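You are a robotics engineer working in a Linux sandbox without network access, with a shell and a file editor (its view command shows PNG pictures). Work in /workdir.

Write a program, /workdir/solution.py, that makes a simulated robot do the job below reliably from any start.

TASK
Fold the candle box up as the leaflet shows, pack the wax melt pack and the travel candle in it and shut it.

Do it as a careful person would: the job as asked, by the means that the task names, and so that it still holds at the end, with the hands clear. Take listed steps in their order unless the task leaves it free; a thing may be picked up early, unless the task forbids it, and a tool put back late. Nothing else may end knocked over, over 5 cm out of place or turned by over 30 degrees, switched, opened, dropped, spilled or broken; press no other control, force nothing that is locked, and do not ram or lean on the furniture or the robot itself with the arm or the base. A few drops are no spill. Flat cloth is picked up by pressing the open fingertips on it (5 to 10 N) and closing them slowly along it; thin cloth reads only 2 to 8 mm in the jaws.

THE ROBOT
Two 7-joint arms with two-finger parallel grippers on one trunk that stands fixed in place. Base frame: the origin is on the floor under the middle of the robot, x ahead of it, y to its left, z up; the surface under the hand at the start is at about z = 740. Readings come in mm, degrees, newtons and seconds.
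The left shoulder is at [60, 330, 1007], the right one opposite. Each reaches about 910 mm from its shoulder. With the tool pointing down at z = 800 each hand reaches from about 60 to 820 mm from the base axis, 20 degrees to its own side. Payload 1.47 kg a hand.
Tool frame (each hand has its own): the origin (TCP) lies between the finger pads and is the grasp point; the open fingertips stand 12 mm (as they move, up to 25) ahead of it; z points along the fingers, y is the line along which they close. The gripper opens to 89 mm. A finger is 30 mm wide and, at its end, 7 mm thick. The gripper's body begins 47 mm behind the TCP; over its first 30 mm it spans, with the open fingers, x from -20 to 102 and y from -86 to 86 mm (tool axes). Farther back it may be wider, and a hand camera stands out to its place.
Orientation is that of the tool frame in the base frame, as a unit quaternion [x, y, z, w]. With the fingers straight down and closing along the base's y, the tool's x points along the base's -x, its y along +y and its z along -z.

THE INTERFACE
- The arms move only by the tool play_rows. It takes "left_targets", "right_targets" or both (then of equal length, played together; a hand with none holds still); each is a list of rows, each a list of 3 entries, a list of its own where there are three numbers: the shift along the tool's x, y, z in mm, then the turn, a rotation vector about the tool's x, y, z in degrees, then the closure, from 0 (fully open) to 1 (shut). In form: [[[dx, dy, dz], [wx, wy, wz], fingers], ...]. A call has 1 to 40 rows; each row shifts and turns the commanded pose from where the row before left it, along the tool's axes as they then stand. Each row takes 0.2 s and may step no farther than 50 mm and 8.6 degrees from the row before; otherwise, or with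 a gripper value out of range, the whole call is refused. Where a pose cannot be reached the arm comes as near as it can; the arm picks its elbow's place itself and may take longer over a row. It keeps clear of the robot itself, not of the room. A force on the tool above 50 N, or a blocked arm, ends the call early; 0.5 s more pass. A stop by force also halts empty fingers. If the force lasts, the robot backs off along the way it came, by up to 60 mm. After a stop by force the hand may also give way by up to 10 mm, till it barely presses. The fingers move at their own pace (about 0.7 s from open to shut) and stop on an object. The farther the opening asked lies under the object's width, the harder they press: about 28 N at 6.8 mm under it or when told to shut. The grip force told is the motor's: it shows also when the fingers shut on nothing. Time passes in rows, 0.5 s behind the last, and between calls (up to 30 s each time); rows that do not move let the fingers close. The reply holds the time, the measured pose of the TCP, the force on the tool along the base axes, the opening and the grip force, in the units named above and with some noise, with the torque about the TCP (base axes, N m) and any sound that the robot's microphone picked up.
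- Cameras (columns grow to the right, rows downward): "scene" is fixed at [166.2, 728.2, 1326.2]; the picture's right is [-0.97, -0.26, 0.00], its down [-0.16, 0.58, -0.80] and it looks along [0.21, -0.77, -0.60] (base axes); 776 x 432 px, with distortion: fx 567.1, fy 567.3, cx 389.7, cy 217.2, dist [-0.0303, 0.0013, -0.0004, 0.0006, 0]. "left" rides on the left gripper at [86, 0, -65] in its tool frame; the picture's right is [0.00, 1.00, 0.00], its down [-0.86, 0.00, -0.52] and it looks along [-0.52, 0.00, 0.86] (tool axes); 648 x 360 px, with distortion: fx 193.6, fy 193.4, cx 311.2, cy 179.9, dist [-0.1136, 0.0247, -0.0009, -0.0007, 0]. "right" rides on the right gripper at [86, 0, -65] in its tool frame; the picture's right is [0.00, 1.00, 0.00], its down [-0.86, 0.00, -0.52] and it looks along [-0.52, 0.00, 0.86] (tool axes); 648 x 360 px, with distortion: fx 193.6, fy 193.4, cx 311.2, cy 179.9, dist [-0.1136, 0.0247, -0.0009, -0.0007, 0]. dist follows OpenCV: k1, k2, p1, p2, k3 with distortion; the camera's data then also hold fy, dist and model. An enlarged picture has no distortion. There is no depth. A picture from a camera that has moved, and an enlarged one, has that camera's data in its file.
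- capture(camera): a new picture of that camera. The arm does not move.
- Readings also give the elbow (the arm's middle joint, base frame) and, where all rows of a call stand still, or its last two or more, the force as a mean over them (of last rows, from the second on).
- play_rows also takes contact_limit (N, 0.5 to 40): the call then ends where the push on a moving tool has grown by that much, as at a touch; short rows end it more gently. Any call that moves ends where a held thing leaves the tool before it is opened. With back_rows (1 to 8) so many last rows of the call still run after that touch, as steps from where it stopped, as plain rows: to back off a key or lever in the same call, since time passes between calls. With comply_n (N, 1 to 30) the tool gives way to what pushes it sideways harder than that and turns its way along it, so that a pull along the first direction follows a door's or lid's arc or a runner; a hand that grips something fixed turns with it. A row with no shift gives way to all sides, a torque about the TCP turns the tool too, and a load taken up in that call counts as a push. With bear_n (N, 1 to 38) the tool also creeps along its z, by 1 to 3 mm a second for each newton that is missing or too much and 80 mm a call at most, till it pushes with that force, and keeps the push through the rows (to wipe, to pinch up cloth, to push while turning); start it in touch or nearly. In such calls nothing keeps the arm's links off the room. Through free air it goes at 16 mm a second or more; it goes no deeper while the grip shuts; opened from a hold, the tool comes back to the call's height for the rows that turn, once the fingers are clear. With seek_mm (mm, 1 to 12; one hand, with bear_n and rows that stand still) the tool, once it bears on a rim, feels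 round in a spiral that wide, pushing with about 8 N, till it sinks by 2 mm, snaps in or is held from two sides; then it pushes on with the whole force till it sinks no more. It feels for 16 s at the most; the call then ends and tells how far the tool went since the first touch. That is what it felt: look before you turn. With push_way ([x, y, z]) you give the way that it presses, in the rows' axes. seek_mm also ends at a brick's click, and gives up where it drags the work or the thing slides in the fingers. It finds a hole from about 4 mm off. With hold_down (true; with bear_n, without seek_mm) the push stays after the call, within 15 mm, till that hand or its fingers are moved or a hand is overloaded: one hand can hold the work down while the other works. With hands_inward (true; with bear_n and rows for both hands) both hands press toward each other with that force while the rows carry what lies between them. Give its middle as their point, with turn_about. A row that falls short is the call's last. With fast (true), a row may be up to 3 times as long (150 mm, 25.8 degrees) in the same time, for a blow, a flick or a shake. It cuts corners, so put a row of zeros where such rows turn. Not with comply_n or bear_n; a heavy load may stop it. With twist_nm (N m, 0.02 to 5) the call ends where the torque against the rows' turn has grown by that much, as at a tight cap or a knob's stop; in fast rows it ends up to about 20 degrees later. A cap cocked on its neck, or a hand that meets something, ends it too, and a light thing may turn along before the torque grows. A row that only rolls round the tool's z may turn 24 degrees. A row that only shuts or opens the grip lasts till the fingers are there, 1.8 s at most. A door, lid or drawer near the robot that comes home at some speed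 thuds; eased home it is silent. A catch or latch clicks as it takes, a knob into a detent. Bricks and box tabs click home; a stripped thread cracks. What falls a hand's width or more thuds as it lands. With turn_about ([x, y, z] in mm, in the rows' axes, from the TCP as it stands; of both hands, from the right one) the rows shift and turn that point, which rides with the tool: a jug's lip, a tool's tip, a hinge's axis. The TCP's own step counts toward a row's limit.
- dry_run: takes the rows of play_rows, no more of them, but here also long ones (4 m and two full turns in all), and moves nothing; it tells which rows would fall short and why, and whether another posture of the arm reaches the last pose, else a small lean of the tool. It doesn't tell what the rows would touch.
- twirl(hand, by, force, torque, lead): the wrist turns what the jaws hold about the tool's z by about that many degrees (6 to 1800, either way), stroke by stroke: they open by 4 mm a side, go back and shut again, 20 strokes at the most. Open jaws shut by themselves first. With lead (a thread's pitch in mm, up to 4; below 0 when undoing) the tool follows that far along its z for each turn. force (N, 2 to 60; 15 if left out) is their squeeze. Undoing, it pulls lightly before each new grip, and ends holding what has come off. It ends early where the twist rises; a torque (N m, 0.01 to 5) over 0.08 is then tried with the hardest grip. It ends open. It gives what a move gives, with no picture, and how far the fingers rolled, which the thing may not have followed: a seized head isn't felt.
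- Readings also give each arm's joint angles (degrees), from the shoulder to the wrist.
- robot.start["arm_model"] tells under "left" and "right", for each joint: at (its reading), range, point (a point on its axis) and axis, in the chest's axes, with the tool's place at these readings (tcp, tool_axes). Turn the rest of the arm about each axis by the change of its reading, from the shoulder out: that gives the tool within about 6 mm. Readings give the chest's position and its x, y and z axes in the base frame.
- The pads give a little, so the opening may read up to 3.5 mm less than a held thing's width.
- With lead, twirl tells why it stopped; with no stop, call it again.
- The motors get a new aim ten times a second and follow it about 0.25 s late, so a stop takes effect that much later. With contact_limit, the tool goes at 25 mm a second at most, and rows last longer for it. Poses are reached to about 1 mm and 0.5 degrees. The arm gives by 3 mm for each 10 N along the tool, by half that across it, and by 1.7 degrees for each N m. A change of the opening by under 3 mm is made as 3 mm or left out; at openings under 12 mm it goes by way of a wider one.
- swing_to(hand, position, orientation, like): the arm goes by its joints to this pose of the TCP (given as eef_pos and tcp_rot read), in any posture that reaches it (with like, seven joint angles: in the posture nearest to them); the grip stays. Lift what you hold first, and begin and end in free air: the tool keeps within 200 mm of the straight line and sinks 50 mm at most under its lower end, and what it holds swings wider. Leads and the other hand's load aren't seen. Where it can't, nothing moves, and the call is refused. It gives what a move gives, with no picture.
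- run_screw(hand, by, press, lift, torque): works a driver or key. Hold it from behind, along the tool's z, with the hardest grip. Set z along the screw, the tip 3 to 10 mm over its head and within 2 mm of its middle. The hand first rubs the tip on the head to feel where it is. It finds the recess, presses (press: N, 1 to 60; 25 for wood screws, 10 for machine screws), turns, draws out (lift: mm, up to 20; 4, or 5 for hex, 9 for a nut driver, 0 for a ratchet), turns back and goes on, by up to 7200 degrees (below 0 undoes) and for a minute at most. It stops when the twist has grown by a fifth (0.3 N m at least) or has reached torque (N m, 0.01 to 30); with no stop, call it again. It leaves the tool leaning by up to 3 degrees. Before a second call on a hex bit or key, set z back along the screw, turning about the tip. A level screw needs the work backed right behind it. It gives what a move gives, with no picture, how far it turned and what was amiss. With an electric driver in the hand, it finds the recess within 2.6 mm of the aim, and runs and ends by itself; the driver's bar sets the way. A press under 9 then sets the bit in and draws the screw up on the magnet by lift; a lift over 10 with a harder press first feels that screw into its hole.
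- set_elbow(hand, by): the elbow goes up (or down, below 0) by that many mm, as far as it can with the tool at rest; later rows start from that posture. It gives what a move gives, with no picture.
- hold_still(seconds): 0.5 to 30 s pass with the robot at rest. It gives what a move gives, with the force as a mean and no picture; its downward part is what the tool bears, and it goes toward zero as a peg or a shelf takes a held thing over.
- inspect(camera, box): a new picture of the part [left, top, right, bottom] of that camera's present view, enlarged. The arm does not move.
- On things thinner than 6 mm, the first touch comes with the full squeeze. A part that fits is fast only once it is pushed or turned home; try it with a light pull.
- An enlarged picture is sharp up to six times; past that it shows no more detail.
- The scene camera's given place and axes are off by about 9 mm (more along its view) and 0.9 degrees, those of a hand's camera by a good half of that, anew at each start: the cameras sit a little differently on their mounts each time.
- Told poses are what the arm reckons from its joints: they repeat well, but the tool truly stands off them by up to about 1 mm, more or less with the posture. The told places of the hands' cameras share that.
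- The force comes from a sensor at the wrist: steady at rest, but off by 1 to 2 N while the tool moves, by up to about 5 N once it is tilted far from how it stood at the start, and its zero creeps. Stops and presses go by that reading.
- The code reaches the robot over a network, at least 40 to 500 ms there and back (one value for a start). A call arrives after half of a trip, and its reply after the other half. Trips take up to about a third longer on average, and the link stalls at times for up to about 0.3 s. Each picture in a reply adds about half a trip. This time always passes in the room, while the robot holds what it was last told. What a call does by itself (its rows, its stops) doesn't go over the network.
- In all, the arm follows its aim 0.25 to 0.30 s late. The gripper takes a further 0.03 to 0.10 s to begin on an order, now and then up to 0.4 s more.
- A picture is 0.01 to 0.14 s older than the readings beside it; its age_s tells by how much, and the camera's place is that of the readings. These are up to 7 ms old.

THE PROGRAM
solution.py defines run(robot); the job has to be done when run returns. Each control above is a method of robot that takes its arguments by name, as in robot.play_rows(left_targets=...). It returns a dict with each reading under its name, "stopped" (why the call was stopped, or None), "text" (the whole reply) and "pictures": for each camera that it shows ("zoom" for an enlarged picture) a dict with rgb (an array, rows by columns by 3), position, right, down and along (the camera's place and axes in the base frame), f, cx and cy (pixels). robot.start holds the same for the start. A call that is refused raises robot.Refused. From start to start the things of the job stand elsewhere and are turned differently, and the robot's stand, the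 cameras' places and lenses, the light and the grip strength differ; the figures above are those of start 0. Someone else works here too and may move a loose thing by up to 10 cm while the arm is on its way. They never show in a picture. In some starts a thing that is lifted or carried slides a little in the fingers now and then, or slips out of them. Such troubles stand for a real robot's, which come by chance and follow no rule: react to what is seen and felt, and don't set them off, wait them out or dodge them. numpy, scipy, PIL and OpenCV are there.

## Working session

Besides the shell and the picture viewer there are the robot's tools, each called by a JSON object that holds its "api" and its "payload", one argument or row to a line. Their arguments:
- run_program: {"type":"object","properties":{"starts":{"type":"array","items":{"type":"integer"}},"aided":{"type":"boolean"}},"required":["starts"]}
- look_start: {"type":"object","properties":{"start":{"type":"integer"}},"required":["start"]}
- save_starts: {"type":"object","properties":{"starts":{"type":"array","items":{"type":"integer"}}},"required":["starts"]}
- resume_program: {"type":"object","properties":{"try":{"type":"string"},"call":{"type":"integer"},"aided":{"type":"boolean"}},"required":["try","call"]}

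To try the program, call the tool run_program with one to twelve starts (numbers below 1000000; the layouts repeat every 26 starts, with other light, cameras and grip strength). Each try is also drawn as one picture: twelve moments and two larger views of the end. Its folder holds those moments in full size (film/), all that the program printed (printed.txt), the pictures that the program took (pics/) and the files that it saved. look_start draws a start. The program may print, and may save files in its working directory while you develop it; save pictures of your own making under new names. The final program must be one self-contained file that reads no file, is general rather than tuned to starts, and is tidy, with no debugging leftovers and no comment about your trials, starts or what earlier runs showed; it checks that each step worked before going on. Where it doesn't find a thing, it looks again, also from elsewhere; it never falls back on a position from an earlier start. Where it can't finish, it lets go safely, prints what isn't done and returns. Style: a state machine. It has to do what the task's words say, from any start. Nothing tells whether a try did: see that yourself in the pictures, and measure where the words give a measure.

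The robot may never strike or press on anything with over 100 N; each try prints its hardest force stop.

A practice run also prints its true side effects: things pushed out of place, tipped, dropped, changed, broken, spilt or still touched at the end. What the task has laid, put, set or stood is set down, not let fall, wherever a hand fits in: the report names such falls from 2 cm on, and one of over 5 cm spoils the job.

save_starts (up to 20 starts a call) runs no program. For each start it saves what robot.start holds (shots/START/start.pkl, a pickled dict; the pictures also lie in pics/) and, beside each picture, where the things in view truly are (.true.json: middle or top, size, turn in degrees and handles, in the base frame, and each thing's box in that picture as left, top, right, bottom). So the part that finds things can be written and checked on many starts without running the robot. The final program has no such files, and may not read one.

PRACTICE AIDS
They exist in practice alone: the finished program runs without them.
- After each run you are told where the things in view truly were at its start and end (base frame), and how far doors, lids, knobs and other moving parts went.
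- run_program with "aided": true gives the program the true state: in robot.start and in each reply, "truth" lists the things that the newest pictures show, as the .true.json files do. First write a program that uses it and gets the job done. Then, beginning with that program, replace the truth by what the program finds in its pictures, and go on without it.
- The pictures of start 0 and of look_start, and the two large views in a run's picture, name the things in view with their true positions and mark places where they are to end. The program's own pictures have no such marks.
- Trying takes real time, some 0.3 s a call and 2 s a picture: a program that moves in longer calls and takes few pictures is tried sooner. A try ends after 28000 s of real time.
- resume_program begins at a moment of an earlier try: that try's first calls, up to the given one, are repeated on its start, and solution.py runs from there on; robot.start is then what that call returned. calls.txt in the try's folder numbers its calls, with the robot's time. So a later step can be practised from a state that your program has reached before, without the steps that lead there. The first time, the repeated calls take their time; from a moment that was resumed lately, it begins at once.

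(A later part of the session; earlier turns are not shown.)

{"api": "run_program", "payload": {
  "starts": [213,214,215,216,217,218,219,220,221,222,223,224]
}}

```text
start 213: the program ran to its end; ended at 671 s after 366 calls; force stops 0; side effects: none; picture: runs/077_start213/film.png
truly, at the start (base frame, mm): candle box middle [420.0, 140.0, 742.0], turned -152.0 degrees; wax melt pack middle [593.0, -189.0, 752.0], turned -172.0 degrees; candle box inside top [421.0, 138.0, 744.0], turned -152.0 degrees; travel candle middle [591.0, 170.0, 754.0], turned -70.0 degrees; candle box front wall middle [380.0, 213.0, 743.0], turned to 0.2 degrees (shut 90.0, open 0.0); candle box wall top middle [369.0, 233.0, 743.0], turned to 0.0 degrees (shut 90.0, open 0.0); candle box inner wall middle [358.0, 253.0, 743.0], turned to 0.0 degrees (shut 90.0, open 0.0); candle box left front ear middle [457.0, 256.0, 743.0], turned to -0.0 degrees (shut 90.0, open 0.0); candle box left side middle [498.0, 182.0, 742.0], turned to -0.0 degrees (shut 90.0, open 0.0); candle box right lid wing middle [429.0, -43.0, 742.0], turned to 0.0 degrees (shut 90.0, open 0.0); candle box lid flap middle [532.0, -68.0, 742.0], turned to -0.0 degrees (shut 90.0, open 0.0); candle box right front ear middle [302.0, 172.0, 743.0], turned to -0.0 degrees (shut 90.0, open 0.0); yellow t-shirt middle [390.0, 386.0, 768.0], its own corners (two of the hem, then the upper outer ends) [[327.0, 404.0, 742.0], [356.0, 317.0, 742.0], [386.0, 290.0, 741.0], [346.0, 468.0, 741.0]], the middle of its top edge [490.0, 365.0, 742.0], 20% lying open; candle box lid middle [497.0, -3.0, 742.0], turned to 0.2 degrees (shut 90.0, open 0.0); candle box right side middle [342.0, 97.0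, 742.0], turned to -0.0 degrees (shut 90.0, open 0.0); candle box back wall middle [460.0, 66.0, 742.0], turned to 0.3 degrees (shut 90.0, open 0.0)
truly, at the end (base frame, mm): candle box middle [488.0, 71.0, 741.0], turned -178.0 degrees; candle box inside top [488.0, 70.0, 743.0], turned -178.0 degrees; candle box wall top middle [486.0, 132.0, 781.0], turned to 85.1 degrees (shut 90.0, open 0.0); candle box lid flap middle [486.0, 124.0, 766.0], turned to 86.0 degrees (shut 90.0, open 0.0); candle box inner wall middle [486.0, 129.0, 762.0], turned to 93.8 degrees (shut 90.0, open 0.0); candle box front wall middle [486.0, 136.0, 761.0], turned to 89.2 degrees (shut 90.0, open 0.0); candle box lid middle [488.0, 64.0, 781.0], turned to 93.2 degrees (shut 90.0, open 0.0); candle box right lid wing middle [423.0, 64.0, 766.0], turned to 86.8 degrees (shut 90.0, open 0.0); candle box right side middle [419.0, 69.0, 761.0], turned to 88.9 degrees (shut 90.0, open 0.0); candle box left lid wing middle [554.0, 69.0, 766.0], turned to 86.8 degrees (shut 90.0, open 0.0); candle box left side middle [557.0, 74.0, 761.0], turned to 88.9 degrees (shut 90.0, open 0.0); candle box back wall middle [491.0, 6.0, 761.0], turned to 86.7 degrees (shut 90.0, open 0.0); candle box left back ear middle [538.0, 12.0, 761.0], turned to 89.2 degrees (shut 90.0, open 0.0); box leaflet middle [745.0, -3.0, 873.0], turned -90.0 degrees; yellow t-shirt middle [385.0, 379.0, 764.0], its own corners (two of the hem, then the upper outer ends) [[324.0, 406.0, 742.0], [350.0, 309.0, 743.0], [381.0, 276.0, 754.0], [346.0, 468.0, 741.0]], the middle of its top edge [487.0, 353.0, 742.0], 22% lying open; towel middle [419.0, -311.0, 759.0], its own corners [[325.0, -314.0, 741.0], [409.0, -355.0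, 741.0], [543.0, -332.0, 741.0], [490.0, -306.0, 772.0]], 20% lying open
truly, parts that move: candle box front wall turns from 90 (shut) to 0 (open) degrees: 0.2 at the start, -1.8 to 91.6 on the way, 89.2 at the end; candle box wall top turns from 90 (shut) to 0 (open) degrees: 0 at the start, -0.1 to 86.9 on the way, 85.1 at the end; candle box inner wall turns from 90 (shut) to 0 (open) degrees: 0 at the start, 0 to 121.5 on the way, 93.8 at the end; candle box left front ear turns from 90 (shut) to 0 (open) degrees: -0 at the start, -0.3 to 141.9 on the way, 89.5 at the end; candle box left side turns from 90 (shut) to 0 (open) degrees: -0 at the start, -0 to 131 on the way, 88.9 at the end; candle box right lid wing turns from 90 (shut) to 0 (open) degrees: 0 at the start, 0 to 95.4 on the way, 86.8 at the end; candle box lid flap turns from 90 (shut) to 0 (open) degrees: -0 at the start, -0.1 to 109.1 on the way, 86 at the end; candle box right front ear turns from 90 (shut) to 0 (open) degrees: -0 at the start, -1.7 to 142.8 on the way, 89.5 at the end
pack_candle: the travel candle has moved.
The box is folded, packed and shut.

start 214: the program ran to its end; ended at 640 s after 341 calls; force stops 0; side effects: none; picture: runs/077_start214/film.png
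truly, at the start (base frame, mm): candle box middle [455.0, -68.0, 741.0], turned 144.0 degrees; wax melt pack middle [618.0, -197.0, 752.0], turned 29.0 degrees; candle box inside top [454.0, -69.0, 743.0], turned 144.0 degrees; travel candle middle [613.0, 71.0, 754.0], turned -90.0 degrees; candle box right front ear middle [434.0, 53.0, 741.0], turned to -0.0 degrees (shut 90.0, open 0.0); candle box inner wall middle [531.0, 37.0, 741.0], turned to 0.0 degrees (shut 90.0, open 0.0); candle box wall top middle [518.0, 18.0, 741.0], turned to 0.0 degrees (shut 90.0, open 0.0); candle box front wall middle [505.0, 0.0, 741.0], turned to -0.0 degrees (shut 90.0, open 0.0); yellow t-shirt middle [440.0, 286.0, 768.0], its own corners (two of the hem, then the upper outer ends) [[377.0, 304.0, 742.0], [406.0, 217.0, 742.0], [436.0, 190.0, 741.0], [396.0, 368.0, 741.0]], the middle of its top edge [540.0, 265.0, 742.0], 20% lying open; candle box right side middle [384.0, -16.0, 741.0], turned to 0.0 degrees (shut 90.0, open 0.0); candle box left front ear middle [577.0, -51.0, 741.0], turned to -0.0 degrees (shut 90.0, open 0.0); candle box left lid wing middle [422.0, -248.0, 741.0], turned to 0.0 degrees (shut 90.0, open 0.0); candle box lid flap middle [317.0, -259.0, 741.0], turned to 0.0 degrees (shut 90.0, open 0.0); candle box lid middle [360.0, -199.0, 741.0], turned to -0.0 degrees (shut 90.0, open 0.0); candle box right back ear middle [335.0, -83.0, 741.0], turned to 0.0 degrees (shut 90.0, open 0.0); candle box left side middle [527.0, -120.0, 741.0], turned to -0.0 degrees (shut 90.0, open 0.0)
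truly, at the end (base frame, mm): candle box middle [487.0, -37.0, 741.0], turned -179.0 degrees; candle box inside top [487.0, -38.0, 743.0], turned -179.0 degrees; candle box wall top middle [486.0, 24.0, 781.0], turned to 86.0 degrees (shut 90.0, open 0.0); candle box lid flap middle [486.0, 16.0, 763.0], turned to 85.0 degrees (shut 90.0, open 0.0); candle box inner wall middle [486.0, 20.0, 762.0], turned to 92.9 degrees (shut 90.0, open 0.0); candle box front wall middle [486.0, 28.0, 761.0], turned to 89.2 degrees (shut 90.0, open 0.0); candle box lid middle [487.0, -44.0, 779.0], turned to 94.3 degrees (shut 90.0, open 0.0); candle box right lid wing middle [422.0, -43.0, 765.0], turned to 87.0 degrees (shut 90.0, open 0.0); candle box right side middle [418.0, -38.0, 761.0], turned to 89.2 degrees (shut 90.0, open 0.0); candle box left lid wing middle [553.0, -40.0, 765.0], turned to 87.0 degrees (shut 90.0, open 0.0); candle box left side middle [556.0, -36.0, 761.0], turned to 89.2 degrees (shut 90.0, open 0.0); candle box back wall middle [488.0, -102.0, 761.0], turned to 86.8 degrees (shut 90.0, open 0.0); candle box left back ear middle [535.0, -97.0, 761.0], turned to 89.2 degrees (shut 90.0, open 0.0); box leaflet middle [787.0, -95.0, 873.0], turned -94.0 degrees; yellow t-shirt middle [440.0, 286.0, 768.0], its own corners (two of the hem, then the upper outer ends) [[377.0, 304.0, 742.0], [406.0, 217.0, 742.0], [436.0, 190.0, 741.0], [396.0, 368.0, 741.0]], the middle of its top edge [540.0, 265.0, 742.0], 20% lying open; towel middle [469.0, -411.0, 759.0], its own corners [[376.0, -414.0, 741.0], [459.0, -455.0, 741.0], [593.0, -432.0, 741.0], [540.0, -406.0, 772.0]], 20% lying open
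truly, parts that move: candle box right front ear turns from 90 (shut) to 0 (open) degrees: -0 at the start, -0.2 to 142.3 on the way, 89.5 at the end; candle box inner wall turns from 90 (shut) to 0 (open) degrees: 0 at the start, 0 to 121.4 on the way, 92.9 at the end; candle box wall top turns from 90 (shut) to 0 (open) degrees: 0 at the start, -0.1 to 87.6 on the way, 86 at the end; candle box front wall turns from 90 (shut) to 0 (open) degrees: -0 at the start, -1.1 to 91.5 on the way, 89.2 at the end; candle box right side turns from 90 (shut) to 0 (open) degrees: 0 at the start, 0 to 128.6 on the way, 89.2 at the end; candle box left front ear turns from 90 (shut) to 0 (open) degrees: -0 at the start, -0.5 to 142.2 on the way, 89.5 at the end; candle box left lid wing turns from 90 (shut) to 0 (open) degrees: 0 at the start, -0.1 to 95.2 on the way, 87 at the end; candle box lid flap turns from 90 (shut) to 0 (open) degrees: 0 at the start, -0.3 to 109.1 on the way, 85 at the end
pack_wax: the wax melt pack has moved.
The box is folded, packed and shut.

start 215: the program ran to its end; ended at 653 s after 349 calls; force stops 0; side effects: none; picture: runs/077_start215/film.png
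truly, at the start (base frame, mm): candle box middle [319.0, 143.0, 741.0], turned -166.0 degrees; wax melt pack middle [522.0, -33.0, 752.0], turned 166.0 degrees; candle box inside top [319.0, 141.0, 743.0], turned -166.0 degrees; travel candle middle [517.0, 216.0, 754.0], turned -112.0 degrees; candle box left lid wing middle [436.0, 3.0, 741.0], turned to 0.0 degrees (shut 90.0, open 0.0); yellow t-shirt middle [340.0, 436.0, 768.0], its own corners (two of the hem, then the upper outer ends) [[277.0, 454.0, 742.0], [306.0, 367.0, 742.0], [336.0, 340.0, 741.0], [296.0, 518.0, 741.0]], the middle of its top edge [440.0, 415.0, 742.0], 20% lying open; candle box lid flap middle [378.0, -86.0, 741.0], turned to 0.0 degrees (shut 90.0, open 0.0); candle box lid middle [359.0, -14.0, 741.0], turned to -0.0 degrees (shut 90.0, open 0.0); candle box left back ear middle [425.0, 85.0, 741.0], turned to 0.0 degrees (shut 90.0, open 0.0); box leaflet middle [691.0, 42.0, 873.0], turned -92.0 degrees; candle box left front ear middle [383.0, 247.0, 741.0], turned to -0.0 degrees (shut 90.0, open 0.0); candle box back wall middle [340.0, 62.0, 741.0], turned to -0.0 degrees (shut 90.0, open 0.0); folded yellow t-shirt middle [620.0, 427.0, 771.0], turned -89.0 degrees; candle box right lid wing middle [284.0, -36.0, 741.0], turned to 0.0 degrees (shut 90.0, open 0.0); candle box inner wall middle [287.0, 268.0, 741.0], turned to 0.0 degrees (shut 90.0, open 0.0); candle box wall top middle [292.0, 246.0, 741.0], turned to 0.0 degrees (shut 90.0, open 0.0)
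truly, at the end (base frame, mm): candle box middle [454.0, 114.0, 741.0], turned -179.0 degrees; candle box inside top [454.0, 113.0, 743.0], turned -179.0 degrees; candle box wall top middle [453.0, 175.0, 781.0], turned to 85.7 degrees (shut 90.0, open 0.0); candle box lid flap middle [453.0, 167.0, 765.0], turned to 85.6 degrees (shut 90.0, open 0.0); candle box inner wall middle [453.0, 172.0, 762.0], turned to 93.2 degrees (shut 90.0, open 0.0); candle box front wall middle [453.0, 179.0, 761.0], turned to 89.2 degrees (shut 90.0, open 0.0); candle box lid middle [454.0, 107.0, 780.0], turned to 93.6 degrees (shut 90.0, open 0.0); candle box right lid wing middle [389.0, 109.0, 766.0], turned to 86.9 degrees (shut 90.0, open 0.0); candle box right side middle [384.0, 114.0, 761.0], turned to 89.0 degrees (shut 90.0, open 0.0); candle box left lid wing middle [519.0, 110.0, 766.0], turned to 86.9 degrees (shut 90.0, open 0.0); candle box left side middle [523.0, 115.0, 761.0], turned to 89.0 degrees (shut 90.0, open 0.0); candle box back wall middle [454.0, 49.0, 761.0], turned to 86.7 degrees (shut 90.0, open 0.0); candle box left back ear middle [501.0, 54.0, 761.0], turned to 89.2 degrees (shut 90.0, open 0.0); box leaflet middle [691.0, 42.0, 873.0], turned -92.0 degrees; yellow t-shirt middle [340.0, 436.0, 768.0], its own corners (two of the hem, then the upper outer ends) [[277.0, 454.0, 742.0], [306.0, 367.0, 742.0], [336.0, 340.0, 741.0], [296.0, 518.0, 741.0]], the middle of its top edge [440.0, 415.0, 742.0], 21% lying open; folded yellow t-shirt middle [620.0, 427.0, 771.0], turned -89.0 degrees
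truly, parts that move: candle box left lid wing turns from 90 (shut) to 0 (open) degrees: 0 at the start, -0.6 to 95.4 on the way, 86.9 at the end; candle box lid flap turns from 90 (shut) to 0 (open) degrees: 0 at the start, -0.1 to 108.6 on the way, 85.6 at the end; candle box lid turns from 90 (shut) to 0 (open) degrees: -0 at the start, -0.5 to 93.6 on the way, 93.6 at the end; candle box left back ear turns from 90 (shut) to 0 (open) degrees: 0 at the start, -0.7 to 141.3 on the way, 89.2 at the end; candle box left front ear turns from 90 (shut) to 0 (open) degrees: -0 at the start, -0.3 to 141.6 on the way, 89.5 at the end; candle box back wall turns from 90 (shut) to 0 (open) degrees: -0 at the start, -0.9 to 90.7 on the way, 86.7 at the end; candle box right lid wing turns from 90 (shut) to 0 (open) degrees: 0 at the start, 0 to 97.2 on the way, 86.9 at the end; candle box inner wall turns from 90 (shut) to 0 (open) degrees: 0 at the start, 0 to 121 on the way, 93.2 at the end
The box is folded, packed and shut.

start 216: the program ran to its end; ended at 706 s after 353 calls; force stops 0; side effects: none; picture: runs/077_start216/film.png
truly, at the start (base frame, mm): candle box middle [436.0, -4.0, 741.0], turned 170.0 degrees; wax melt pack middle [610.0, -216.0, 752.0], turned 137.0 degrees; candle box inside top [436.0, -6.0, 743.0], turned 170.0 degrees; travel candle middle [617.0, 73.0, 754.0], turned -82.0 degrees; folded yellow t-shirt middle [720.0, 278.0, 771.0], turned -89.0 degrees; folded yellow t-shirt middle [730.0, 282.0, 750.0], turned -91.0 degrees; yellow t-shirt middle [440.0, 286.0, 768.0], its own corners (two of the hem, then the upper outer ends) [[377.0, 304.0, 742.0], [406.0, 217.0, 742.0], [436.0, 190.0, 741.0],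 [396.0, 368.0, 741.0]], the middle of its top edge [540.0, 265.0, 742.0], 20% lying open; candle box lid middle [407.0, -164.0, 741.0], turned to -0.0 degrees (shut 90.0, open 0.0); candle box left lid wing middle [484.0, -181.0, 741.0], turned to 0.0 degrees (shut 90.0, open 0.0); candle box lid flap middle [393.0, -237.0, 741.0], turned to 0.0 degrees (shut 90.0, open 0.0); candle box back wall middle [421.0, -87.0, 741.0], turned to -0.0 degrees (shut 90.0, open 0.0); candle box left back ear middle [508.0, -102.0, 741.0], turned to 0.0 degrees (shut 90.0, open 0.0); candle box right lid wing middle [329.0, -152.0, 741.0], turned to 0.0 degrees (shut 90.0, open 0.0); candle box left front ear middle [538.0, 63.0, 741.0], turned to -0.0 degrees (shut 90.0, open 0.0); candle box inner wall middle [459.0, 123.0, 741.0], turned to 0.0 degrees (shut 90.0, open 0.0); candle box right back ear middle [334.0, -70.0, 741.0], turned to 0.0 degrees (shut 90.0, open 0.0)
truly, at the end (base frame, mm): candle box middle [484.0, -38.0, 741.0], turned -180.0 degrees; candle box inside top [484.0, -40.0, 743.0], turned -180.0 degrees; candle box wall top middle [483.0, 23.0, 781.0], turned to 85.7 degrees (shut 90.0, open 0.0); candle box lid flap middle [483.0, 14.0, 765.0], turned to 85.8 degrees (shut 90.0, open 0.0); candle box inner wall middle [483.0, 19.0, 762.0], turned to 93.3 degrees (shut 90.0, open 0.0); candle box front wall middle [483.0, 26.0, 761.0], turned to 89.2 degrees (shut 90.0, open 0.0); candle box lid middle [484.0, -46.0, 780.0], turned to 93.5 degrees (shut 90.0, open 0.0); candle box right side middle [414.0, -39.0, 761.0], turned to 89.0 degrees (shut 90.0, open 0.0); candle box left lid wing middle [549.0, -43.0, 766.0], turned to 86.9 degrees (shut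 90.0, open 0.0); candle box left side middle [553.0, -38.0, 761.0], turned to 89.0 degrees (shut 90.0, open 0.0); candle box back wall middle [484.0, -104.0, 761.0], turned to 86.9 degrees (shut 90.0, open 0.0); candle box left back ear middle [531.0, -99.0, 761.0], turned to 89.2 degrees (shut 90.0, open 0.0); box leaflet middle [777.0, -98.0, 873.0], turned -88.0 degrees; yellow t-shirt middle [440.0, 286.0, 768.0], its own corners (two of the hem, then the upper outer ends) [[377.0, 304.0, 742.0], [406.0, 217.0, 742.0], [436.0, 190.0, 741.0], [396.0, 368.0, 741.0]], the middle of its top edge [540.0, 265.0, 742.0], 20% lying open; towel middle [469.0, -411.0, 759.0], its own corners [[376.0, -414.0, 741.0], [459.0, -455.0, 741.0], [593.0, -432.0, 741.0], [540.0, -406.0, 772.0]], 20% lying open; folded yellow t-shirt middle [720.0, 278.0, 771.0], turned -89.0 degrees
truly, parts that move: candle box lid turns from 90 (shut) to 0 (open) degrees: -0 at the start, -0.1 to 93.5 on the way, 93.5 at the end; candle box left lid wing turns from 90 (shut) to 0 (open) degrees: 0 at the start, -0.2 to 95.3 on the way, 86.9 at the end; candle box lid flap turns from 90 (shut) to 0 (open) degrees: 0 at the start, 0 to 108.2 on the way, 85.8 at the end; candle box back wall turns from 90 (shut) to 0 (open) degrees: -0 at the start, -0.6 to 90.7 on the way, 86.9 at the end; candle box left back ear turns from 90 (shut) to 0 (open) degrees: 0 at the start, -0.2 to 142 on the way, 89.2 at the end; candle box right lid wing turns from 90 (shut) to 0 (open) degrees: 0 at the start, -0.1 to 98.1 on the way, 86.9 at the end; candle box left front ear turns from 90 (shut) to 0 (open) degrees: -0 at the start, -0.3 to 141.7 on the way, 89.5 at the end; candle box inner wall turns from 90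 (shut) to 0 (open) degrees: 0 at the start, 0 to 121.4 on the way, 93.3 at the end
The box is folded, packed and shut.

start 217: the program ran to its end; ended at 672 s after 349 calls; force stops 0; side effects: none; picture: runs/077_start217/film.png
truly, at the start (base frame, mm): candle box middle [362.0, -7.0, 741.0], turned 165.0 degrees; wax melt pack middle [560.0, -187.0, 752.0], turned 152.0 degrees; candle box inside top [361.0, -8.0, 743.0], turned 165.0 degrees; travel candle middle [579.0, 110.0, 754.0], turned -65.0 degrees; candle box inner wall middle [394.0, 118.0, 741.0], turned to 0.0 degrees (shut 90.0, open 0.0); candle box wall top middle [388.0, 96.0, 741.0], turned to 0.0 degrees (shut 90.0, open 0.0); candle box front wall middle [383.0, 74.0, 741.0], turned to -0.0 degrees (shut 90.0, open 0.0); candle box left front ear middle [469.0, 53.0, 741.0], turned to -0.0 degrees (shut 90.0, open 0.0); candle box left lid wing middle [397.0, -186.0, 741.0], turned to 0.0 degrees (shut 90.0, open 0.0); yellow t-shirt middle [390.0, 336.0, 768.0], its own corners (two of the hem, then the upper outer ends) [[327.0, 354.0, 742.0], [356.0, 267.0, 742.0], [386.0, 240.0, 741.0], [346.0, 418.0, 741.0]], the middle of its top edge [490.0, 315.0, 742.0], 20% lying open; candle box right front ear middle [297.0, 98.0, 741.0], turned to -0.0 degrees (shut 90.0, open 0.0); towel middle [419.0, -361.0, 759.0], its own corners [[326.0, -364.0, 741.0], [409.0, -405.0, 741.0], [543.0, -382.0, 741.0], [490.0, -356.0, 772.0]], 20% lying open; candle box lid middle [321.0, -164.0, 741.0], turned to 0.0 degrees (shut 90.0, open 0.0); candle box lid flap middle [302.0, -235.0, 741.0], turned to 0.0 degrees (shut 90.0, open 0.0); candle box left back ear middle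 [426.0, -109.0, 741.0], turned to 0.0 degrees (shut 90.0, open 0.0); candle box left side middle [447.0, -29.0, 741.0], turned to -0.0 degrees (shut 90.0, open 0.0)
truly, at the end (base frame, mm): candle box middle [488.0, 15.0, 741.0], turned 180.0 degrees; candle box inside top [488.0, 14.0, 743.0], turned 180.0 degrees; candle box wall top middle [488.0, 76.0, 781.0], turned to 88.7 degrees (shut 90.0, open 0.0); candle box lid flap middle [488.0, 69.0, 764.0], turned to 83.4 degrees (shut 90.0, open 0.0); candle box lid middle [488.0, 8.0, 780.0], turned to 94.1 degrees (shut 90.0, open 0.0); candle box inner wall middle [488.0, 73.0, 761.0], turned to 91.9 degrees (shut 90.0, open 0.0); candle box front wall middle [488.0, 80.0, 761.0], turned to 89.3 degrees (shut 90.0, open 0.0); candle box right lid wing middle [423.0, 11.0, 765.0], turned to 86.9 degrees (shut 90.0, open 0.0); candle box right side middle [419.0, 15.0, 761.0], turned to 89.1 degrees (shut 90.0, open 0.0); candle box left lid wing middle [553.0, 10.0, 765.0], turned to 86.9 degrees (shut 90.0, open 0.0); candle box left side middle [557.0, 15.0, 761.0], turned to 89.1 degrees (shut 90.0, open 0.0); candle box back wall middle [488.0, -50.0, 761.0], turned to 86.8 degrees (shut 90.0, open 0.0); candle box left back ear middle [535.0, -46.0, 761.0], turned to 89.2 degrees (shut 90.0, open 0.0); box leaflet middle [745.0, -69.0, 873.0], turned -88.0 degrees; yellow t-shirt middle [390.0, 336.0, 768.0], its own corners (two of the hem, then the upper outer ends) [[327.0, 354.0, 742.0], [356.0, 267.0, 742.0], [386.0, 240.0, 741.0], [346.0, 418.0, 741.0]], the middle of its top edge [490.0, 315.0, 742.0], 21% lying open; towel middle [419.0, -361.0, 759.0], its own corners [[326.0, -364.0, 741.0],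 [409.0, -405.0, 741.0], [543.0, -382.0, 741.0], [490.0, -356.0, 772.0]], 20% lying open
truly, parts that move: candle box inner wall turns from 90 (shut) to 0 (open) degrees: 0 at the start, 0 to 121.6 on the way, 91.9 at the end; candle box wall top turns from 90 (shut) to 0 (open) degrees: 0 at the start, -0.1 to 88.8 on the way, 88.7 at the end; candle box front wall turns from 90 (shut) to 0 (open) degrees: -0 at the start, -0.9 to 91.6 on the way, 89.3 at the end; candle box left front ear turns from 90 (shut) to 0 (open) degrees: -0 at the start, -0.1 to 141.6 on the way, 89.5 at the end; candle box left lid wing turns from 90 (shut) to 0 (open) degrees: 0 at the start, -0.7 to 95.8 on the way, 86.9 at the end; candle box right front ear turns from 90 (shut) to 0 (open) degrees: -0 at the start, -0 to 142.8 on the way, 89.5 at the end; candle box lid turns from 90 (shut) to 0 (open) degrees: 0 at the start, -1.6 to 94.1 on the way, 94.1 at the end; candle box lid flap turns from 90 (shut) to 0 (open) degrees: 0 at the start, -0.2 to 108.9 on the way, 83.4 at the end
The box is folded, packed and shut.

start 218: the program ran to its end; ended at 736 s after 349 calls; force stops 0; side effects: none; picture: runs/077_start218/film.png
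truly, at the start (base frame, mm): candle box middle [365.0, 159.0, 741.0], turned -149.0 degrees; wax melt pack middle [567.0, -112.0, 752.0], turned 60.0 degrees; candle box inside top [366.0, 157.0, 743.0], turned -149.0 degrees; travel candle middle [575.0, 211.0, 754.0], turned -109.0 degrees; candle box lid flap middle [486.0, -44.0, 741.0], turned to 0.0 degrees (shut 90.0, open 0.0); candle box lid middle [448.0, 20.0, 741.0], turned to -0.0 degrees (shut 90.0, open 0.0); candle box right lid wing middle [382.0, -23.0, 741.0], turned to 0.0 degrees (shut 90.0, open 0.0); candle box left lid wing middle [517.0, 58.0, 741.0], turned to 0.0 degrees (shut 90.0, open 0.0); candle box back wall middle [408.0, 87.0, 741.0], turned to -0.0 degrees (shut 90.0, open 0.0); candle box right back ear middle [332.0, 42.0, 741.0], turned to 0.0 degrees (shut 90.0, open 0.0); candle box left back ear middle [483.0, 133.0, 741.0], turned to 0.0 degrees (shut 90.0, open 0.0); towel middle [419.0, -261.0, 759.0], its own corners [[325.0, -264.0, 741.0], [409.0, -305.0, 741.0], [543.0, -282.0, 741.0], [490.0, -256.0, 772.0]], 20% lying open; candle box left front ear middle [397.0, 277.0, 741.0], turned to -0.0 degrees (shut 90.0, open 0.0); candle box front wall middle [322.0, 231.0, 741.0], turned to -0.0 degrees (shut 90.0, open 0.0); candle box wall top middle [310.0, 250.0, 741.0], turned to 0.0 degrees (shut 90.0, open 0.0); candle box inner wall middle [299.0, 270.0, 741.0], turned to 0.0 degrees (shut 90.0, open 0.0)
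truly, at the end (base frame, mm): candle box middle [486.0, 114.0, 741.0], turned -180.0 degrees; candle box inside top [486.0, 112.0, 743.0], turned -180.0 degrees; candle box wall top middle [485.0, 175.0, 781.0], turned to 86.6 degrees (shut 90.0, open 0.0); candle box lid flap middle [485.0, 166.0, 763.0], turned to 85.1 degrees (shut 90.0, open 0.0); candle box inner wall middle [485.0, 171.0, 762.0], turned to 92.3 degrees (shut 90.0, open 0.0); candle box front wall middle [485.0, 178.0, 761.0], turned to 89.2 degrees (shut 90.0, open 0.0); candle box lid middle [486.0, 107.0, 779.0], turned to 94.2 degrees (shut 90.0, open 0.0); candle box right lid wing middle [420.0, 108.0, 765.0], turned to 87.0 degrees (shut 90.0, open 0.0); candle box right side middle [416.0, 113.0, 761.0], turned to 89.2 degrees (shut 90.0, open 0.0); candle box left lid wing middle [551.0, 109.0, 765.0], turned to 86.9 degrees (shut 90.0, open 0.0); candle box left side middle [555.0, 114.0, 761.0], turned to 89.2 degrees (shut 90.0, open 0.0); candle box back wall middle [486.0, 49.0, 761.0], turned to 86.8 degrees (shut 90.0, open 0.0); candle box left back ear middle [533.0, 53.0, 761.0], turned to 89.2 degrees (shut 90.0, open 0.0); box leaflet middle [741.0, 33.0, 873.0], turned -90.0 degrees; yellow t-shirt middle [390.0, 436.0, 768.0], its own corners (two of the hem, then the upper outer ends) [[327.0, 454.0, 742.0], [356.0, 367.0, 742.0], [386.0, 340.0, 741.0], [346.0, 518.0, 741.0]], the middle of its top edge [490.0, 415.0, 742.0], 20% lying open; towel middle [419.0, -261.0, 759.0], its own corners [[325.0, -264.0, 741.0], [409.0, -305.0, 741.0], [543.0, -282.0, 741.0], [490.0, -256.0, 772.0]], 20% lying open
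truly, parts that move: candle box lid flap turns from 90 (shut) to 0 (open) degrees: 0 at the start, -0.1 to 108.1 on the way, 85.1 at the end; candle box lid turns from 90 (shut) to 0 (open) degrees: -0 at the start, -1.3 to 94.2 on the way, 94.2 at the end; candle box right lid wing turns from 90 (shut) to 0 (open) degrees: 0 at the start, 0 to 96.4 on the way, 87 at the end; candle box left lid wing turns from 90 (shut) to 0 (open) degrees: 0 at the start, -0.8 to 94.9 on the way, 86.9 at the end; candle box back wall turns from 90 (shut) to 0 (open) degrees: -0 at the start, -0.9 to 90.7 on the way, 86.8 at the end; candle box right back ear turns from 90 (shut) to 0 (open) degrees: 0 at the start, 0 to 142.2 on the way, 89.2 at the end; candle box left back ear turns from 90 (shut) to 0 (open) degrees: 0 at the start, 0 to 141.9 on the way, 89.2 at the end; candle box left front ear turns from 90 (shut) to 0 (open) degrees: -0 at the start, -0.5 to 140.9 on the way, 89.5 at the end
The box is folded, packed and shut.

start 219: the program ran to its end; ended at 669 s after 332 calls; force stops 0; side effects: none; picture: runs/077_start219/film.png
truly, at the start (base frame, mm): candle box middle [427.0, 67.0, 741.0], turned -176.0 degrees; wax melt pack middle [583.0, -179.0, 752.0], turned -92.0 degrees; candle box inside top [427.0, 66.0, 743.0], turned -176.0 degrees; travel candle middle [569.0, 169.0, 754.0], turned -93.0 degrees; candle box lid middle [437.0, -95.0, 741.0], turned to -0.0 degrees (shut 90.0, open 0.0); candle box lid flap middle [442.0, -168.0, 741.0], turned to 0.0 degrees (shut 90.0, open 0.0); candle box left lid wing middle [516.0, -92.0, 741.0], turned to 0.0 degrees (shut 90.0, open 0.0); candle box right lid wing middle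 [359.0, -102.0, 741.0], turned to 0.0 degrees (shut 90.0, open 0.0); candle box back wall middle [432.0, -16.0, 741.0], turned to -0.0 degrees (shut 90.0, open 0.0); candle box left back ear middle [520.0, -10.0, 741.0], turned to 0.0 degrees (shut 90.0, open 0.0); candle box right back ear middle [344.0, -21.0, 741.0], turned to 0.0 degrees (shut 90.0, open 0.0); towel middle [419.0, -311.0, 759.0], its own corners [[325.0, -314.0, 741.0], [409.0, -355.0, 741.0], [543.0, -332.0, 741.0], [490.0, -306.0, 772.0]], 20% lying open; candle box inner wall middle [418.0, 196.0, 741.0], turned to 0.0 degrees (shut 90.0, open 0.0); candle box left side middle [515.0, 73.0, 741.0], turned to -0.0 degrees (shut 90.0, open 0.0); candle box wall top middle [420.0, 174.0, 741.0], turned to 0.0 degrees (shut 90.0, open 0.0); candle box right side middle [338.0, 62.0, 741.0], turned to 0.0 degrees (shut 90.0, open 0.0)
truly, at the end (base frame, mm): candle box middle [484.0, 64.0, 741.0], turned -179.0 degrees; candle box inside top [484.0, 62.0, 743.0], turned -179.0 degrees; candle box wall top middle [483.0, 125.0, 781.0], turned to 85.7 degrees (shut 90.0, open 0.0); candle box lid flap middle [483.0, 117.0, 764.0], turned to 85.4 degrees (shut 90.0, open 0.0); candle box inner wall middle [483.0, 121.0, 762.0], turned to 93.3 degrees (shut 90.0, open 0.0); candle box front wall middle [483.0, 128.0, 761.0], turned to 89.2 degrees (shut 90.0, open 0.0); candle box lid middle [484.0, 57.0, 780.0], turned to 93.9 degrees (shut 90.0, open 0.0); candle box right lid wing middle [419.0, 58.0, 765.0], turned to 86.9 degrees (shut 90.0, open 0.0); candle box right side middle [414.0, 63.0, 761.0], turned to 89.1 degrees (shut 90.0, open 0.0); candle box left lid wing middle [549.0, 60.0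, 765.0], turned to 86.9 degrees (shut 90.0, open 0.0); candle box left side middle [553.0, 65.0, 761.0], turned to 89.1 degrees (shut 90.0, open 0.0); candle box back wall middle [485.0, -1.0, 761.0], turned to 86.8 degrees (shut 90.0, open 0.0); candle box left back ear middle [532.0, 3.0, 761.0], turned to 89.2 degrees (shut 90.0, open 0.0); box leaflet middle [745.0, -3.0, 873.0], turned -90.0 degrees; yellow t-shirt middle [390.0, 386.0, 768.0], its own corners (two of the hem, then the upper outer ends) [[327.0, 404.0, 742.0], [356.0, 317.0, 742.0], [386.0, 290.0, 741.0], [346.0, 468.0, 741.0]], the middle of its top edge [490.0, 365.0, 742.0], 20% lying open; towel middle [419.0, -311.0, 759.0], its own corners [[325.0, -314.0, 741.0], [409.0, -355.0, 741.0], [543.0, -332.0, 741.0], [490.0, -306.0, 772.0]], 20% lying open
truly, parts that move: candle box lid turns from 90 (shut) to 0 (open) degrees: -0 at the start, -0 to 93.9 on the way, 93.9 at the end; candle box lid flap turns from 90 (shut) to 0 (open) degrees: 0 at the start, 0 to 109.2 on the way, 85.4 at the end; candle box left lid wing turns from 90 (shut) to 0 (open) degrees: 0 at the start, -0.5 to 95.2 on the way, 86.9 at the end; candle box right lid wing turns from 90 (shut) to 0 (open) degrees: 0 at the start, 0 to 100.1 on the way, 86.9 at the end; candle box back wall turns from 90 (shut) to 0 (open) degrees: -0 at the start, -0.6 to 90.6 on the way, 86.8 at the end; candle box left back ear turns from 90 (shut) to 0 (open) degrees: 0 at the start, 0 to 141.9 on the way, 89.2 at the end; candle box right back ear turns from 90 (shut) to 0 (open) degrees: 0 at the start, 0 to 142.4 on the way, 89.2 at the end; candle box inner wall turns from 90 (shut) to 0 (open) degrees: 0 at the start, 0 to 121.8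 on the way, 93.3 at the end
The box is folded, packed and shut.

start 220: the program ran to its end; ended at 817 s after 358 calls; force stops 0; side effects: none; picture: runs/077_start220/film.png
truly, at the start (base frame, mm): candle box middle [350.0, 173.0, 741.0], turned -172.0 degrees; wax melt pack middle [539.0, -82.0, 752.0], turned 172.0 degrees; candle box inside top [351.0, 171.0, 743.0], turned -172.0 degrees; travel candle middle [520.0, 174.0, 754.0], turned -124.0 degrees; yellow t-shirt middle [340.0, 436.0, 768.0], its own corners (two of the hem, then the upper outer ends) [[277.0, 454.0, 742.0], [306.0, 367.0, 742.0], [336.0, 340.0, 741.0], [296.0, 518.0, 741.0]], the middle of its top edge [440.0, 415.0, 742.0], 20% lying open; candle box left lid wing middle [452.0, 21.0, 741.0], turned to 0.0 degrees (shut 90.0, open 0.0); candle box lid flap middle [384.0, -61.0, 741.0], turned to 0.0 degrees (shut 90.0, open 0.0); box leaflet middle [697.0, 63.0, 873.0], turned -89.0 degrees; candle box lid middle [374.0, 13.0, 741.0], turned to 0.0 degrees (shut 90.0, open 0.0); candle box left front ear middle [426.0, 270.0, 741.0], turned to -0.0 degrees (shut 90.0, open 0.0); candle box inner wall middle [332.0, 301.0, 741.0], turned to 0.0 degrees (shut 90.0, open 0.0); candle box left back ear middle [450.0, 104.0, 741.0], turned to 0.0 degrees (shut 90.0, open 0.0); candle box wall top middle [335.0, 279.0, 741.0], turned to 0.0 degrees (shut 90.0, open 0.0); towel middle [369.0, -261.0, 759.0], its own corners [[276.0, -264.0, 741.0], [359.0, -305.0, 741.0], [493.0, -282.0, 741.0], [440.0, -256.0, 772.0]], 20% lying open; candle box front wall middle [338.0, 256.0, 741.0], turned to -0.0 degrees (shut 90.0, open 0.0); folded yellow t-shirt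 middle [620.0, 428.0, 771.0], turned -89.0 degrees
truly, at the end (base frame, mm): candle box middle [457.0, 104.0, 741.0], turned -179.0 degrees; candle box inside top [457.0, 102.0, 743.0], turned -179.0 degrees; candle box wall top middle [457.0, 165.0, 781.0], turned to 86.0 degrees (shut 90.0, open 0.0); candle box lid flap middle [457.0, 157.0, 763.0], turned to 85.1 degrees (shut 90.0, open 0.0); candle box inner wall middle [457.0, 161.0, 762.0], turned to 92.9 degrees (shut 90.0, open 0.0); candle box front wall middle [457.0, 168.0, 761.0], turned to 89.2 degrees (shut 90.0, open 0.0); candle box lid middle [457.0, 97.0, 779.0], turned to 94.2 degrees (shut 90.0, open 0.0); candle box right lid wing middle [392.0, 98.0, 765.0], turned to 87.0 degrees (shut 90.0, open 0.0); candle box right side middle [388.0, 103.0, 761.0], turned to 89.2 degrees (shut 90.0, open 0.0); candle box left lid wing middle [523.0, 100.0, 765.0], turned to 86.9 degrees (shut 90.0, open 0.0); candle box left side middle [527.0, 104.0, 761.0], turned to 89.2 degrees (shut 90.0, open 0.0); candle box back wall middle [458.0, 39.0, 761.0], turned to 86.8 degrees (shut 90.0, open 0.0); candle box left back ear middle [505.0, 43.0, 761.0], turned to 89.2 degrees (shut 90.0, open 0.0); box leaflet middle [697.0, 63.0, 873.0], turned -89.0 degrees; yellow t-shirt middle [338.0, 436.0, 767.0], its own corners (two of the hem, then the upper outer ends) [[276.0, 455.0, 742.0], [300.0, 367.0, 742.0], [335.0, 343.0, 742.0], [296.0, 518.0, 741.0]], the middle of its top edge [439.0, 415.0, 742.0], 20% lying open; towel middle [369.0, -261.0, 759.0], its own corners [[276.0, -264.0, 741.0], [359.0, -305.0, 741.0], [493.0, -282.0, 741.0], [440.0, -256.0, 772.0]], 20% lying open
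truly, parts that move: candle box left lid wing turns from 90 (shut) to 0 (open) degrees: 0 at the start, -0.8 to 95.1 on the way, 86.9 at the end; candle box lid flap turns from 90 (shut) to 0 (open) degrees: 0 at the start, 0 to 108.2 on the way, 85.1 at the end; candle box lid turns from 90 (shut) to 0 (open) degrees: 0 at the start, -0.4 to 94.2 on the way, 94.2 at the end; candle box left front ear turns from 90 (shut) to 0 (open) degrees: -0 at the start, -0 to 142.1 on the way, 89.5 at the end; candle box inner wall turns from 90 (shut) to 0 (open) degrees: 0 at the start, 0 to 121.8 on the way, 92.9 at the end; candle box left back ear turns from 90 (shut) to 0 (open) degrees: 0 at the start, -0.1 to 141.9 on the way, 89.2 at the end; candle box wall top turns from 90 (shut) to 0 (open) degrees: 0 at the start, -0.1 to 87.6 on the way, 86 at the end; candle box front wall turns from 90 (shut) to 0 (open) degrees: -0 at the start, -2.4 to 91.6 on the way, 89.2 at the end
The box is folded, packed and shut.

start 221: the program ran to its end; ended at 615 s after 323 calls; force stops 0; side effects: none; picture: runs/077_start221/film.png
truly, at the start (base frame, mm): candle box middle [384.0, 93.0, 741.0], turned 174.0 degrees; wax melt pack middle [532.0, -108.0, 752.0], turned 26.0 degrees; candle box inside top [384.0, 91.0, 743.0], turned 174.0 degrees; travel candle middle [547.0, 204.0, 754.0], turned -73.0 degrees; candle box left lid wing middle [445.0, -79.0, 741.0], turned to 0.0 degrees (shut 90.0, open 0.0); candle box left back ear middle [463.0, 1.0, 741.0], turned to 0.0 degrees (shut 90.0, open 0.0); candle box lid middle [367.0, -68.0, 741.0], turned to -0.0 degrees (shut 90.0, open 0.0); candle box lid flap middle [360.0, -142.0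, 741.0], turned to 0.0 degrees (shut 90.0, open 0.0); candle box back wall middle [375.0, 10.0, 741.0], turned to -0.0 degrees (shut 90.0, open 0.0); candle box left side middle [472.0, 84.0, 741.0], turned to -0.0 degrees (shut 90.0, open 0.0); candle box right lid wing middle [289.0, -63.0, 741.0], turned to 0.0 degrees (shut 90.0, open 0.0); box leaflet middle [698.0, 30.0, 873.0], turned -90.0 degrees; towel middle [369.0, -261.0, 759.0], its own corners [[276.0, -264.0, 741.0], [359.0, -305.0, 741.0], [493.0, -282.0, 741.0], [440.0, -256.0, 772.0]], 20% lying open; candle box right back ear middle [288.0, 20.0, 741.0], turned to 0.0 degrees (shut 90.0, open 0.0); yellow t-shirt middle [340.0, 436.0, 768.0], its own corners (two of the hem, then the upper outer ends) [[277.0, 454.0, 742.0], [306.0, 367.0, 742.0], [336.0, 340.0, 741.0], [296.0, 518.0, 741.0]], the middle of its top edge [440.0, 415.0, 742.0], 20% lying open; candle box inner wall middle [398.0, 221.0, 741.0], turned to 0.0 degrees (shut 90.0, open 0.0)
truly, at the end (base frame, mm): candle box middle [372.0, 180.0, 742.0], turned -171.0 degrees; wax melt pack middle [532.0, -108.0, 752.0], turned 26.0 degrees; candle box inside top [372.0, 178.0, 743.0], turned -171.0 degrees; travel candle middle [547.0, 204.0, 754.0], turned -73.0 degrees; candle box inner wall middle [356.0, 282.0, 774.0], turned to 56.9 degrees (shut 90.0, open 0.0); candle box wall top middle [356.0, 283.0, 753.0], turned to 30.7 degrees (shut 90.0, open 0.0); candle box right front ear middle [311.0, 235.0, 767.0], turned to 82.9 degrees (shut 90.0, open 0.0); candle box front wall middle [359.0, 262.0, 746.0], turned to 13.1 degrees (shut 90.0, open 0.0); candle box left front ear middle [417.0, 265.0, 766.0], turned to 48.1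 degrees (shut 90.0, open 0.0); candle box right back ear middle [328.0, 109.0, 766.0], turned to 82.0 degrees (shut 90.0, open 0.0); yellow t-shirt middle [340.0, 436.0, 767.0], its own corners (two of the hem, then the upper outer ends) [[277.0, 454.0, 742.0], [305.0, 367.0, 742.0], [336.0, 340.0, 741.0], [296.0, 518.0, 741.0]], the middle of its top edge [440.0, 415.0, 742.0], 21% lying open; candle box left back ear middle [435.0, 125.0, 767.0], turned to 81.3 degrees (shut 90.0, open 0.0); candle box back wall middle [384.0, 97.0, 742.0], turned to -0.1 degrees (shut 90.0, open 0.0); candle box right side middle [298.0, 168.0, 760.0], turned to 73.1 degrees (shut 90.0, open 0.0); candle box lid middle [396.0, 19.0, 742.0], turned to 0.1 degrees (shut 90.0, open 0.0); candle box left side middle [446.0, 191.0, 760.0], turned to 71.3 degrees (shut 90.0, open 0.0)
truly, parts that move: candle box left lid wing turns from 90 (shut) to 0 (open) degrees: 0 at the start, 0 to 1.5 on the way, 1.3 at the end; candle box left back ear turns from 90 (shut) to 0 (open) degrees: 0 at the start, -0.9 to 141.4 on the way, 81.3 at the end; candle box lid turns from 90 (shut) to 0 (open) degrees: -0 at the start, -0 to 10.4 on the way, 0.1 at the end; candle box lid flap turns from 90 (shut) to 0 (open) degrees: 0 at the start, 0 to 0 on the way, 0 at the end; candle box back wall turns from 90 (shut) to 0 (open) degrees: -0 at the start, -0.3 to 9.6 on the way, -0.1 at the end; candle box left side turns from 90 (shut) to 0 (open) degrees: -0 at the start, -0 to 126.8 on the way, 71.3 at the end; candle box right lid wing turns from 90 (shut) to 0 (open) degrees: 0 at the start, 0 to 2.7 on the way, 1.3 at the end; candle box right back ear turns from 90 (shut) to 0 (open) degrees: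 0 at the start, 0 to 143.3 on the way, 82 at the end
fold_front_wall: the box was not to be made out.
fold_front_wall: the box was not to be made out.
fold_front_wall: the box was not to be made out.
Not done: fold front wall and the steps after it.

start 222: the program ran to its end; ended at 661 s after 381 calls; force stops 0; side effects: none; picture: runs/077_start222/film.png
truly, at the start (base frame, mm): candle box middle [449.0, 88.0, 741.0], turned -168.0 degrees; wax melt pack middle [625.0, -106.0, 752.0], turned -19.0 degrees; candle box inside top [450.0, 86.0, 743.0], turned -168.0 degrees; travel candle middle [626.0, 176.0, 754.0], turned -103.0 degrees; candle box right lid wing middle [408.0, -90.0, 741.0], turned to 0.0 degrees (shut 90.0, open 0.0); candle box lid flap middle [500.0, -143.0, 741.0], turned to 0.0 degrees (shut 90.0, open 0.0); candle box lid middle [484.0, -70.0, 741.0], turned to -0.0 degrees (shut 90.0, open 0.0); towel middle [469.0, -261.0, 759.0], its own corners [[375.0, -264.0, 741.0], [459.0, -305.0, 741.0], [593.0, -282.0, 741.0], [540.0, -256.0, 772.0]], 20% lying open; candle box right back ear middle [381.0, -12.0, 741.0], turned to 0.0 degrees (shut 90.0, open 0.0); candle box back wall middle [467.0, 6.0, 741.0], turned to -0.0 degrees (shut 90.0, open 0.0); candle box left lid wing middle [562.0, -56.0, 741.0], turned to 0.0 degrees (shut 90.0, open 0.0); candle box left back ear middle [553.0, 26.0, 741.0], turned to 0.0 degrees (shut 90.0, open 0.0); candle box inner wall middle [422.0, 214.0, 741.0], turned to 0.0 degrees (shut 90.0, open 0.0); candle box wall top middle [426.0, 192.0, 741.0], turned to 0.0 degrees (shut 90.0, open 0.0); candle box right side middle [363.0, 69.0, 741.0], turned to 0.0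 degrees (shut 90.0, open 0.0); candle box front wall middle [431.0, 170.0, 741.0], turned to -0.0 degrees (shut 90.0, open 0.0)
truly, at the end (base frame, mm): candle box middle [484.0, 116.0, 741.0], turned 180.0 degrees; candle box inside top [484.0, 115.0, 743.0], turned 180.0 degrees; candle box wall top middle [484.0, 177.0, 781.0], turned to 85.6 degrees (shut 90.0, open 0.0); candle box lid flap middle [484.0, 169.0, 764.0], turned to 85.5 degrees (shut 90.0, open 0.0); candle box inner wall middle [484.0, 174.0, 762.0], turned to 93.4 degrees (shut 90.0, open 0.0); candle box front wall middle [484.0, 181.0, 761.0], turned to 89.2 degrees (shut 90.0, open 0.0); candle box lid middle [484.0, 109.0, 780.0], turned to 93.8 degrees (shut 90.0, open 0.0); candle box right lid wing middle [419.0, 112.0, 766.0], turned to 86.9 degrees (shut 90.0, open 0.0); candle box right side middle [415.0, 116.0, 761.0], turned to 89.1 degrees (shut 90.0, open 0.0); candle box left lid wing middle [550.0, 112.0, 766.0], turned to 86.9 degrees (shut 90.0, open 0.0); candle box left side middle [554.0, 116.0, 761.0], turned to 89.1 degrees (shut 90.0, open 0.0); candle box back wall middle [484.0, 51.0, 761.0], turned to 86.8 degrees (shut 90.0, open 0.0); candle box left back ear middle [531.0, 55.0, 761.0], turned to 89.3 degrees (shut 90.0, open 0.0); box leaflet middle [800.0, 34.0, 873.0], turned -89.0 degrees; yellow t-shirt middle [440.0, 436.0, 768.0], its own corners (two of the hem, then the upper outer ends) [[377.0, 454.0, 742.0], [406.0, 367.0, 742.0], [436.0, 340.0, 741.0], [396.0, 518.0, 741.0]], the middle of its top edge [540.0, 415.0, 742.0], 20% lying open; towel middle [469.0, -261.0, 759.0], its own corners [[375.0, -264.0, 741.0], [459.0, -305.0, 741.0], [593.0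, -282.0, 741.0], [540.0, -256.0, 772.0]], 20% lying open
truly, parts that move: candle box right lid wing turns from 90 (shut) to 0 (open) degrees: 0 at the start, 0 to 97.9 on the way, 86.9 at the end; candle box lid flap turns from 90 (shut) to 0 (open) degrees: 0 at the start, -0.2 to 109.5 on the way, 85.5 at the end; candle box lid turns from 90 (shut) to 0 (open) degrees: -0 at the start, -1.3 to 93.8 on the way, 93.8 at the end; candle box right back ear turns from 90 (shut) to 0 (open) degrees: 0 at the start, -0.2 to 142.5 on the way, 89.3 at the end; candle box back wall turns from 90 (shut) to 0 (open) degrees: -0 at the start, -0.6 to 90.7 on the way, 86.8 at the end; candle box left lid wing turns from 90 (shut) to 0 (open) degrees: 0 at the start, -0.4 to 95 on the way, 86.9 at the end; candle box left back ear turns from 90 (shut) to 0 (open) degrees: 0 at the start, 0 to 142.2 on the way, 89.3 at the end; candle box inner wall turns from 90 (shut) to 0 (open) degrees: 0 at the start, 0 to 121.9 on the way, 93.4 at the end
pack_candle: the box was not to be made out.
pack_candle: the travel candle has moved.
The box is folded, packed and shut.

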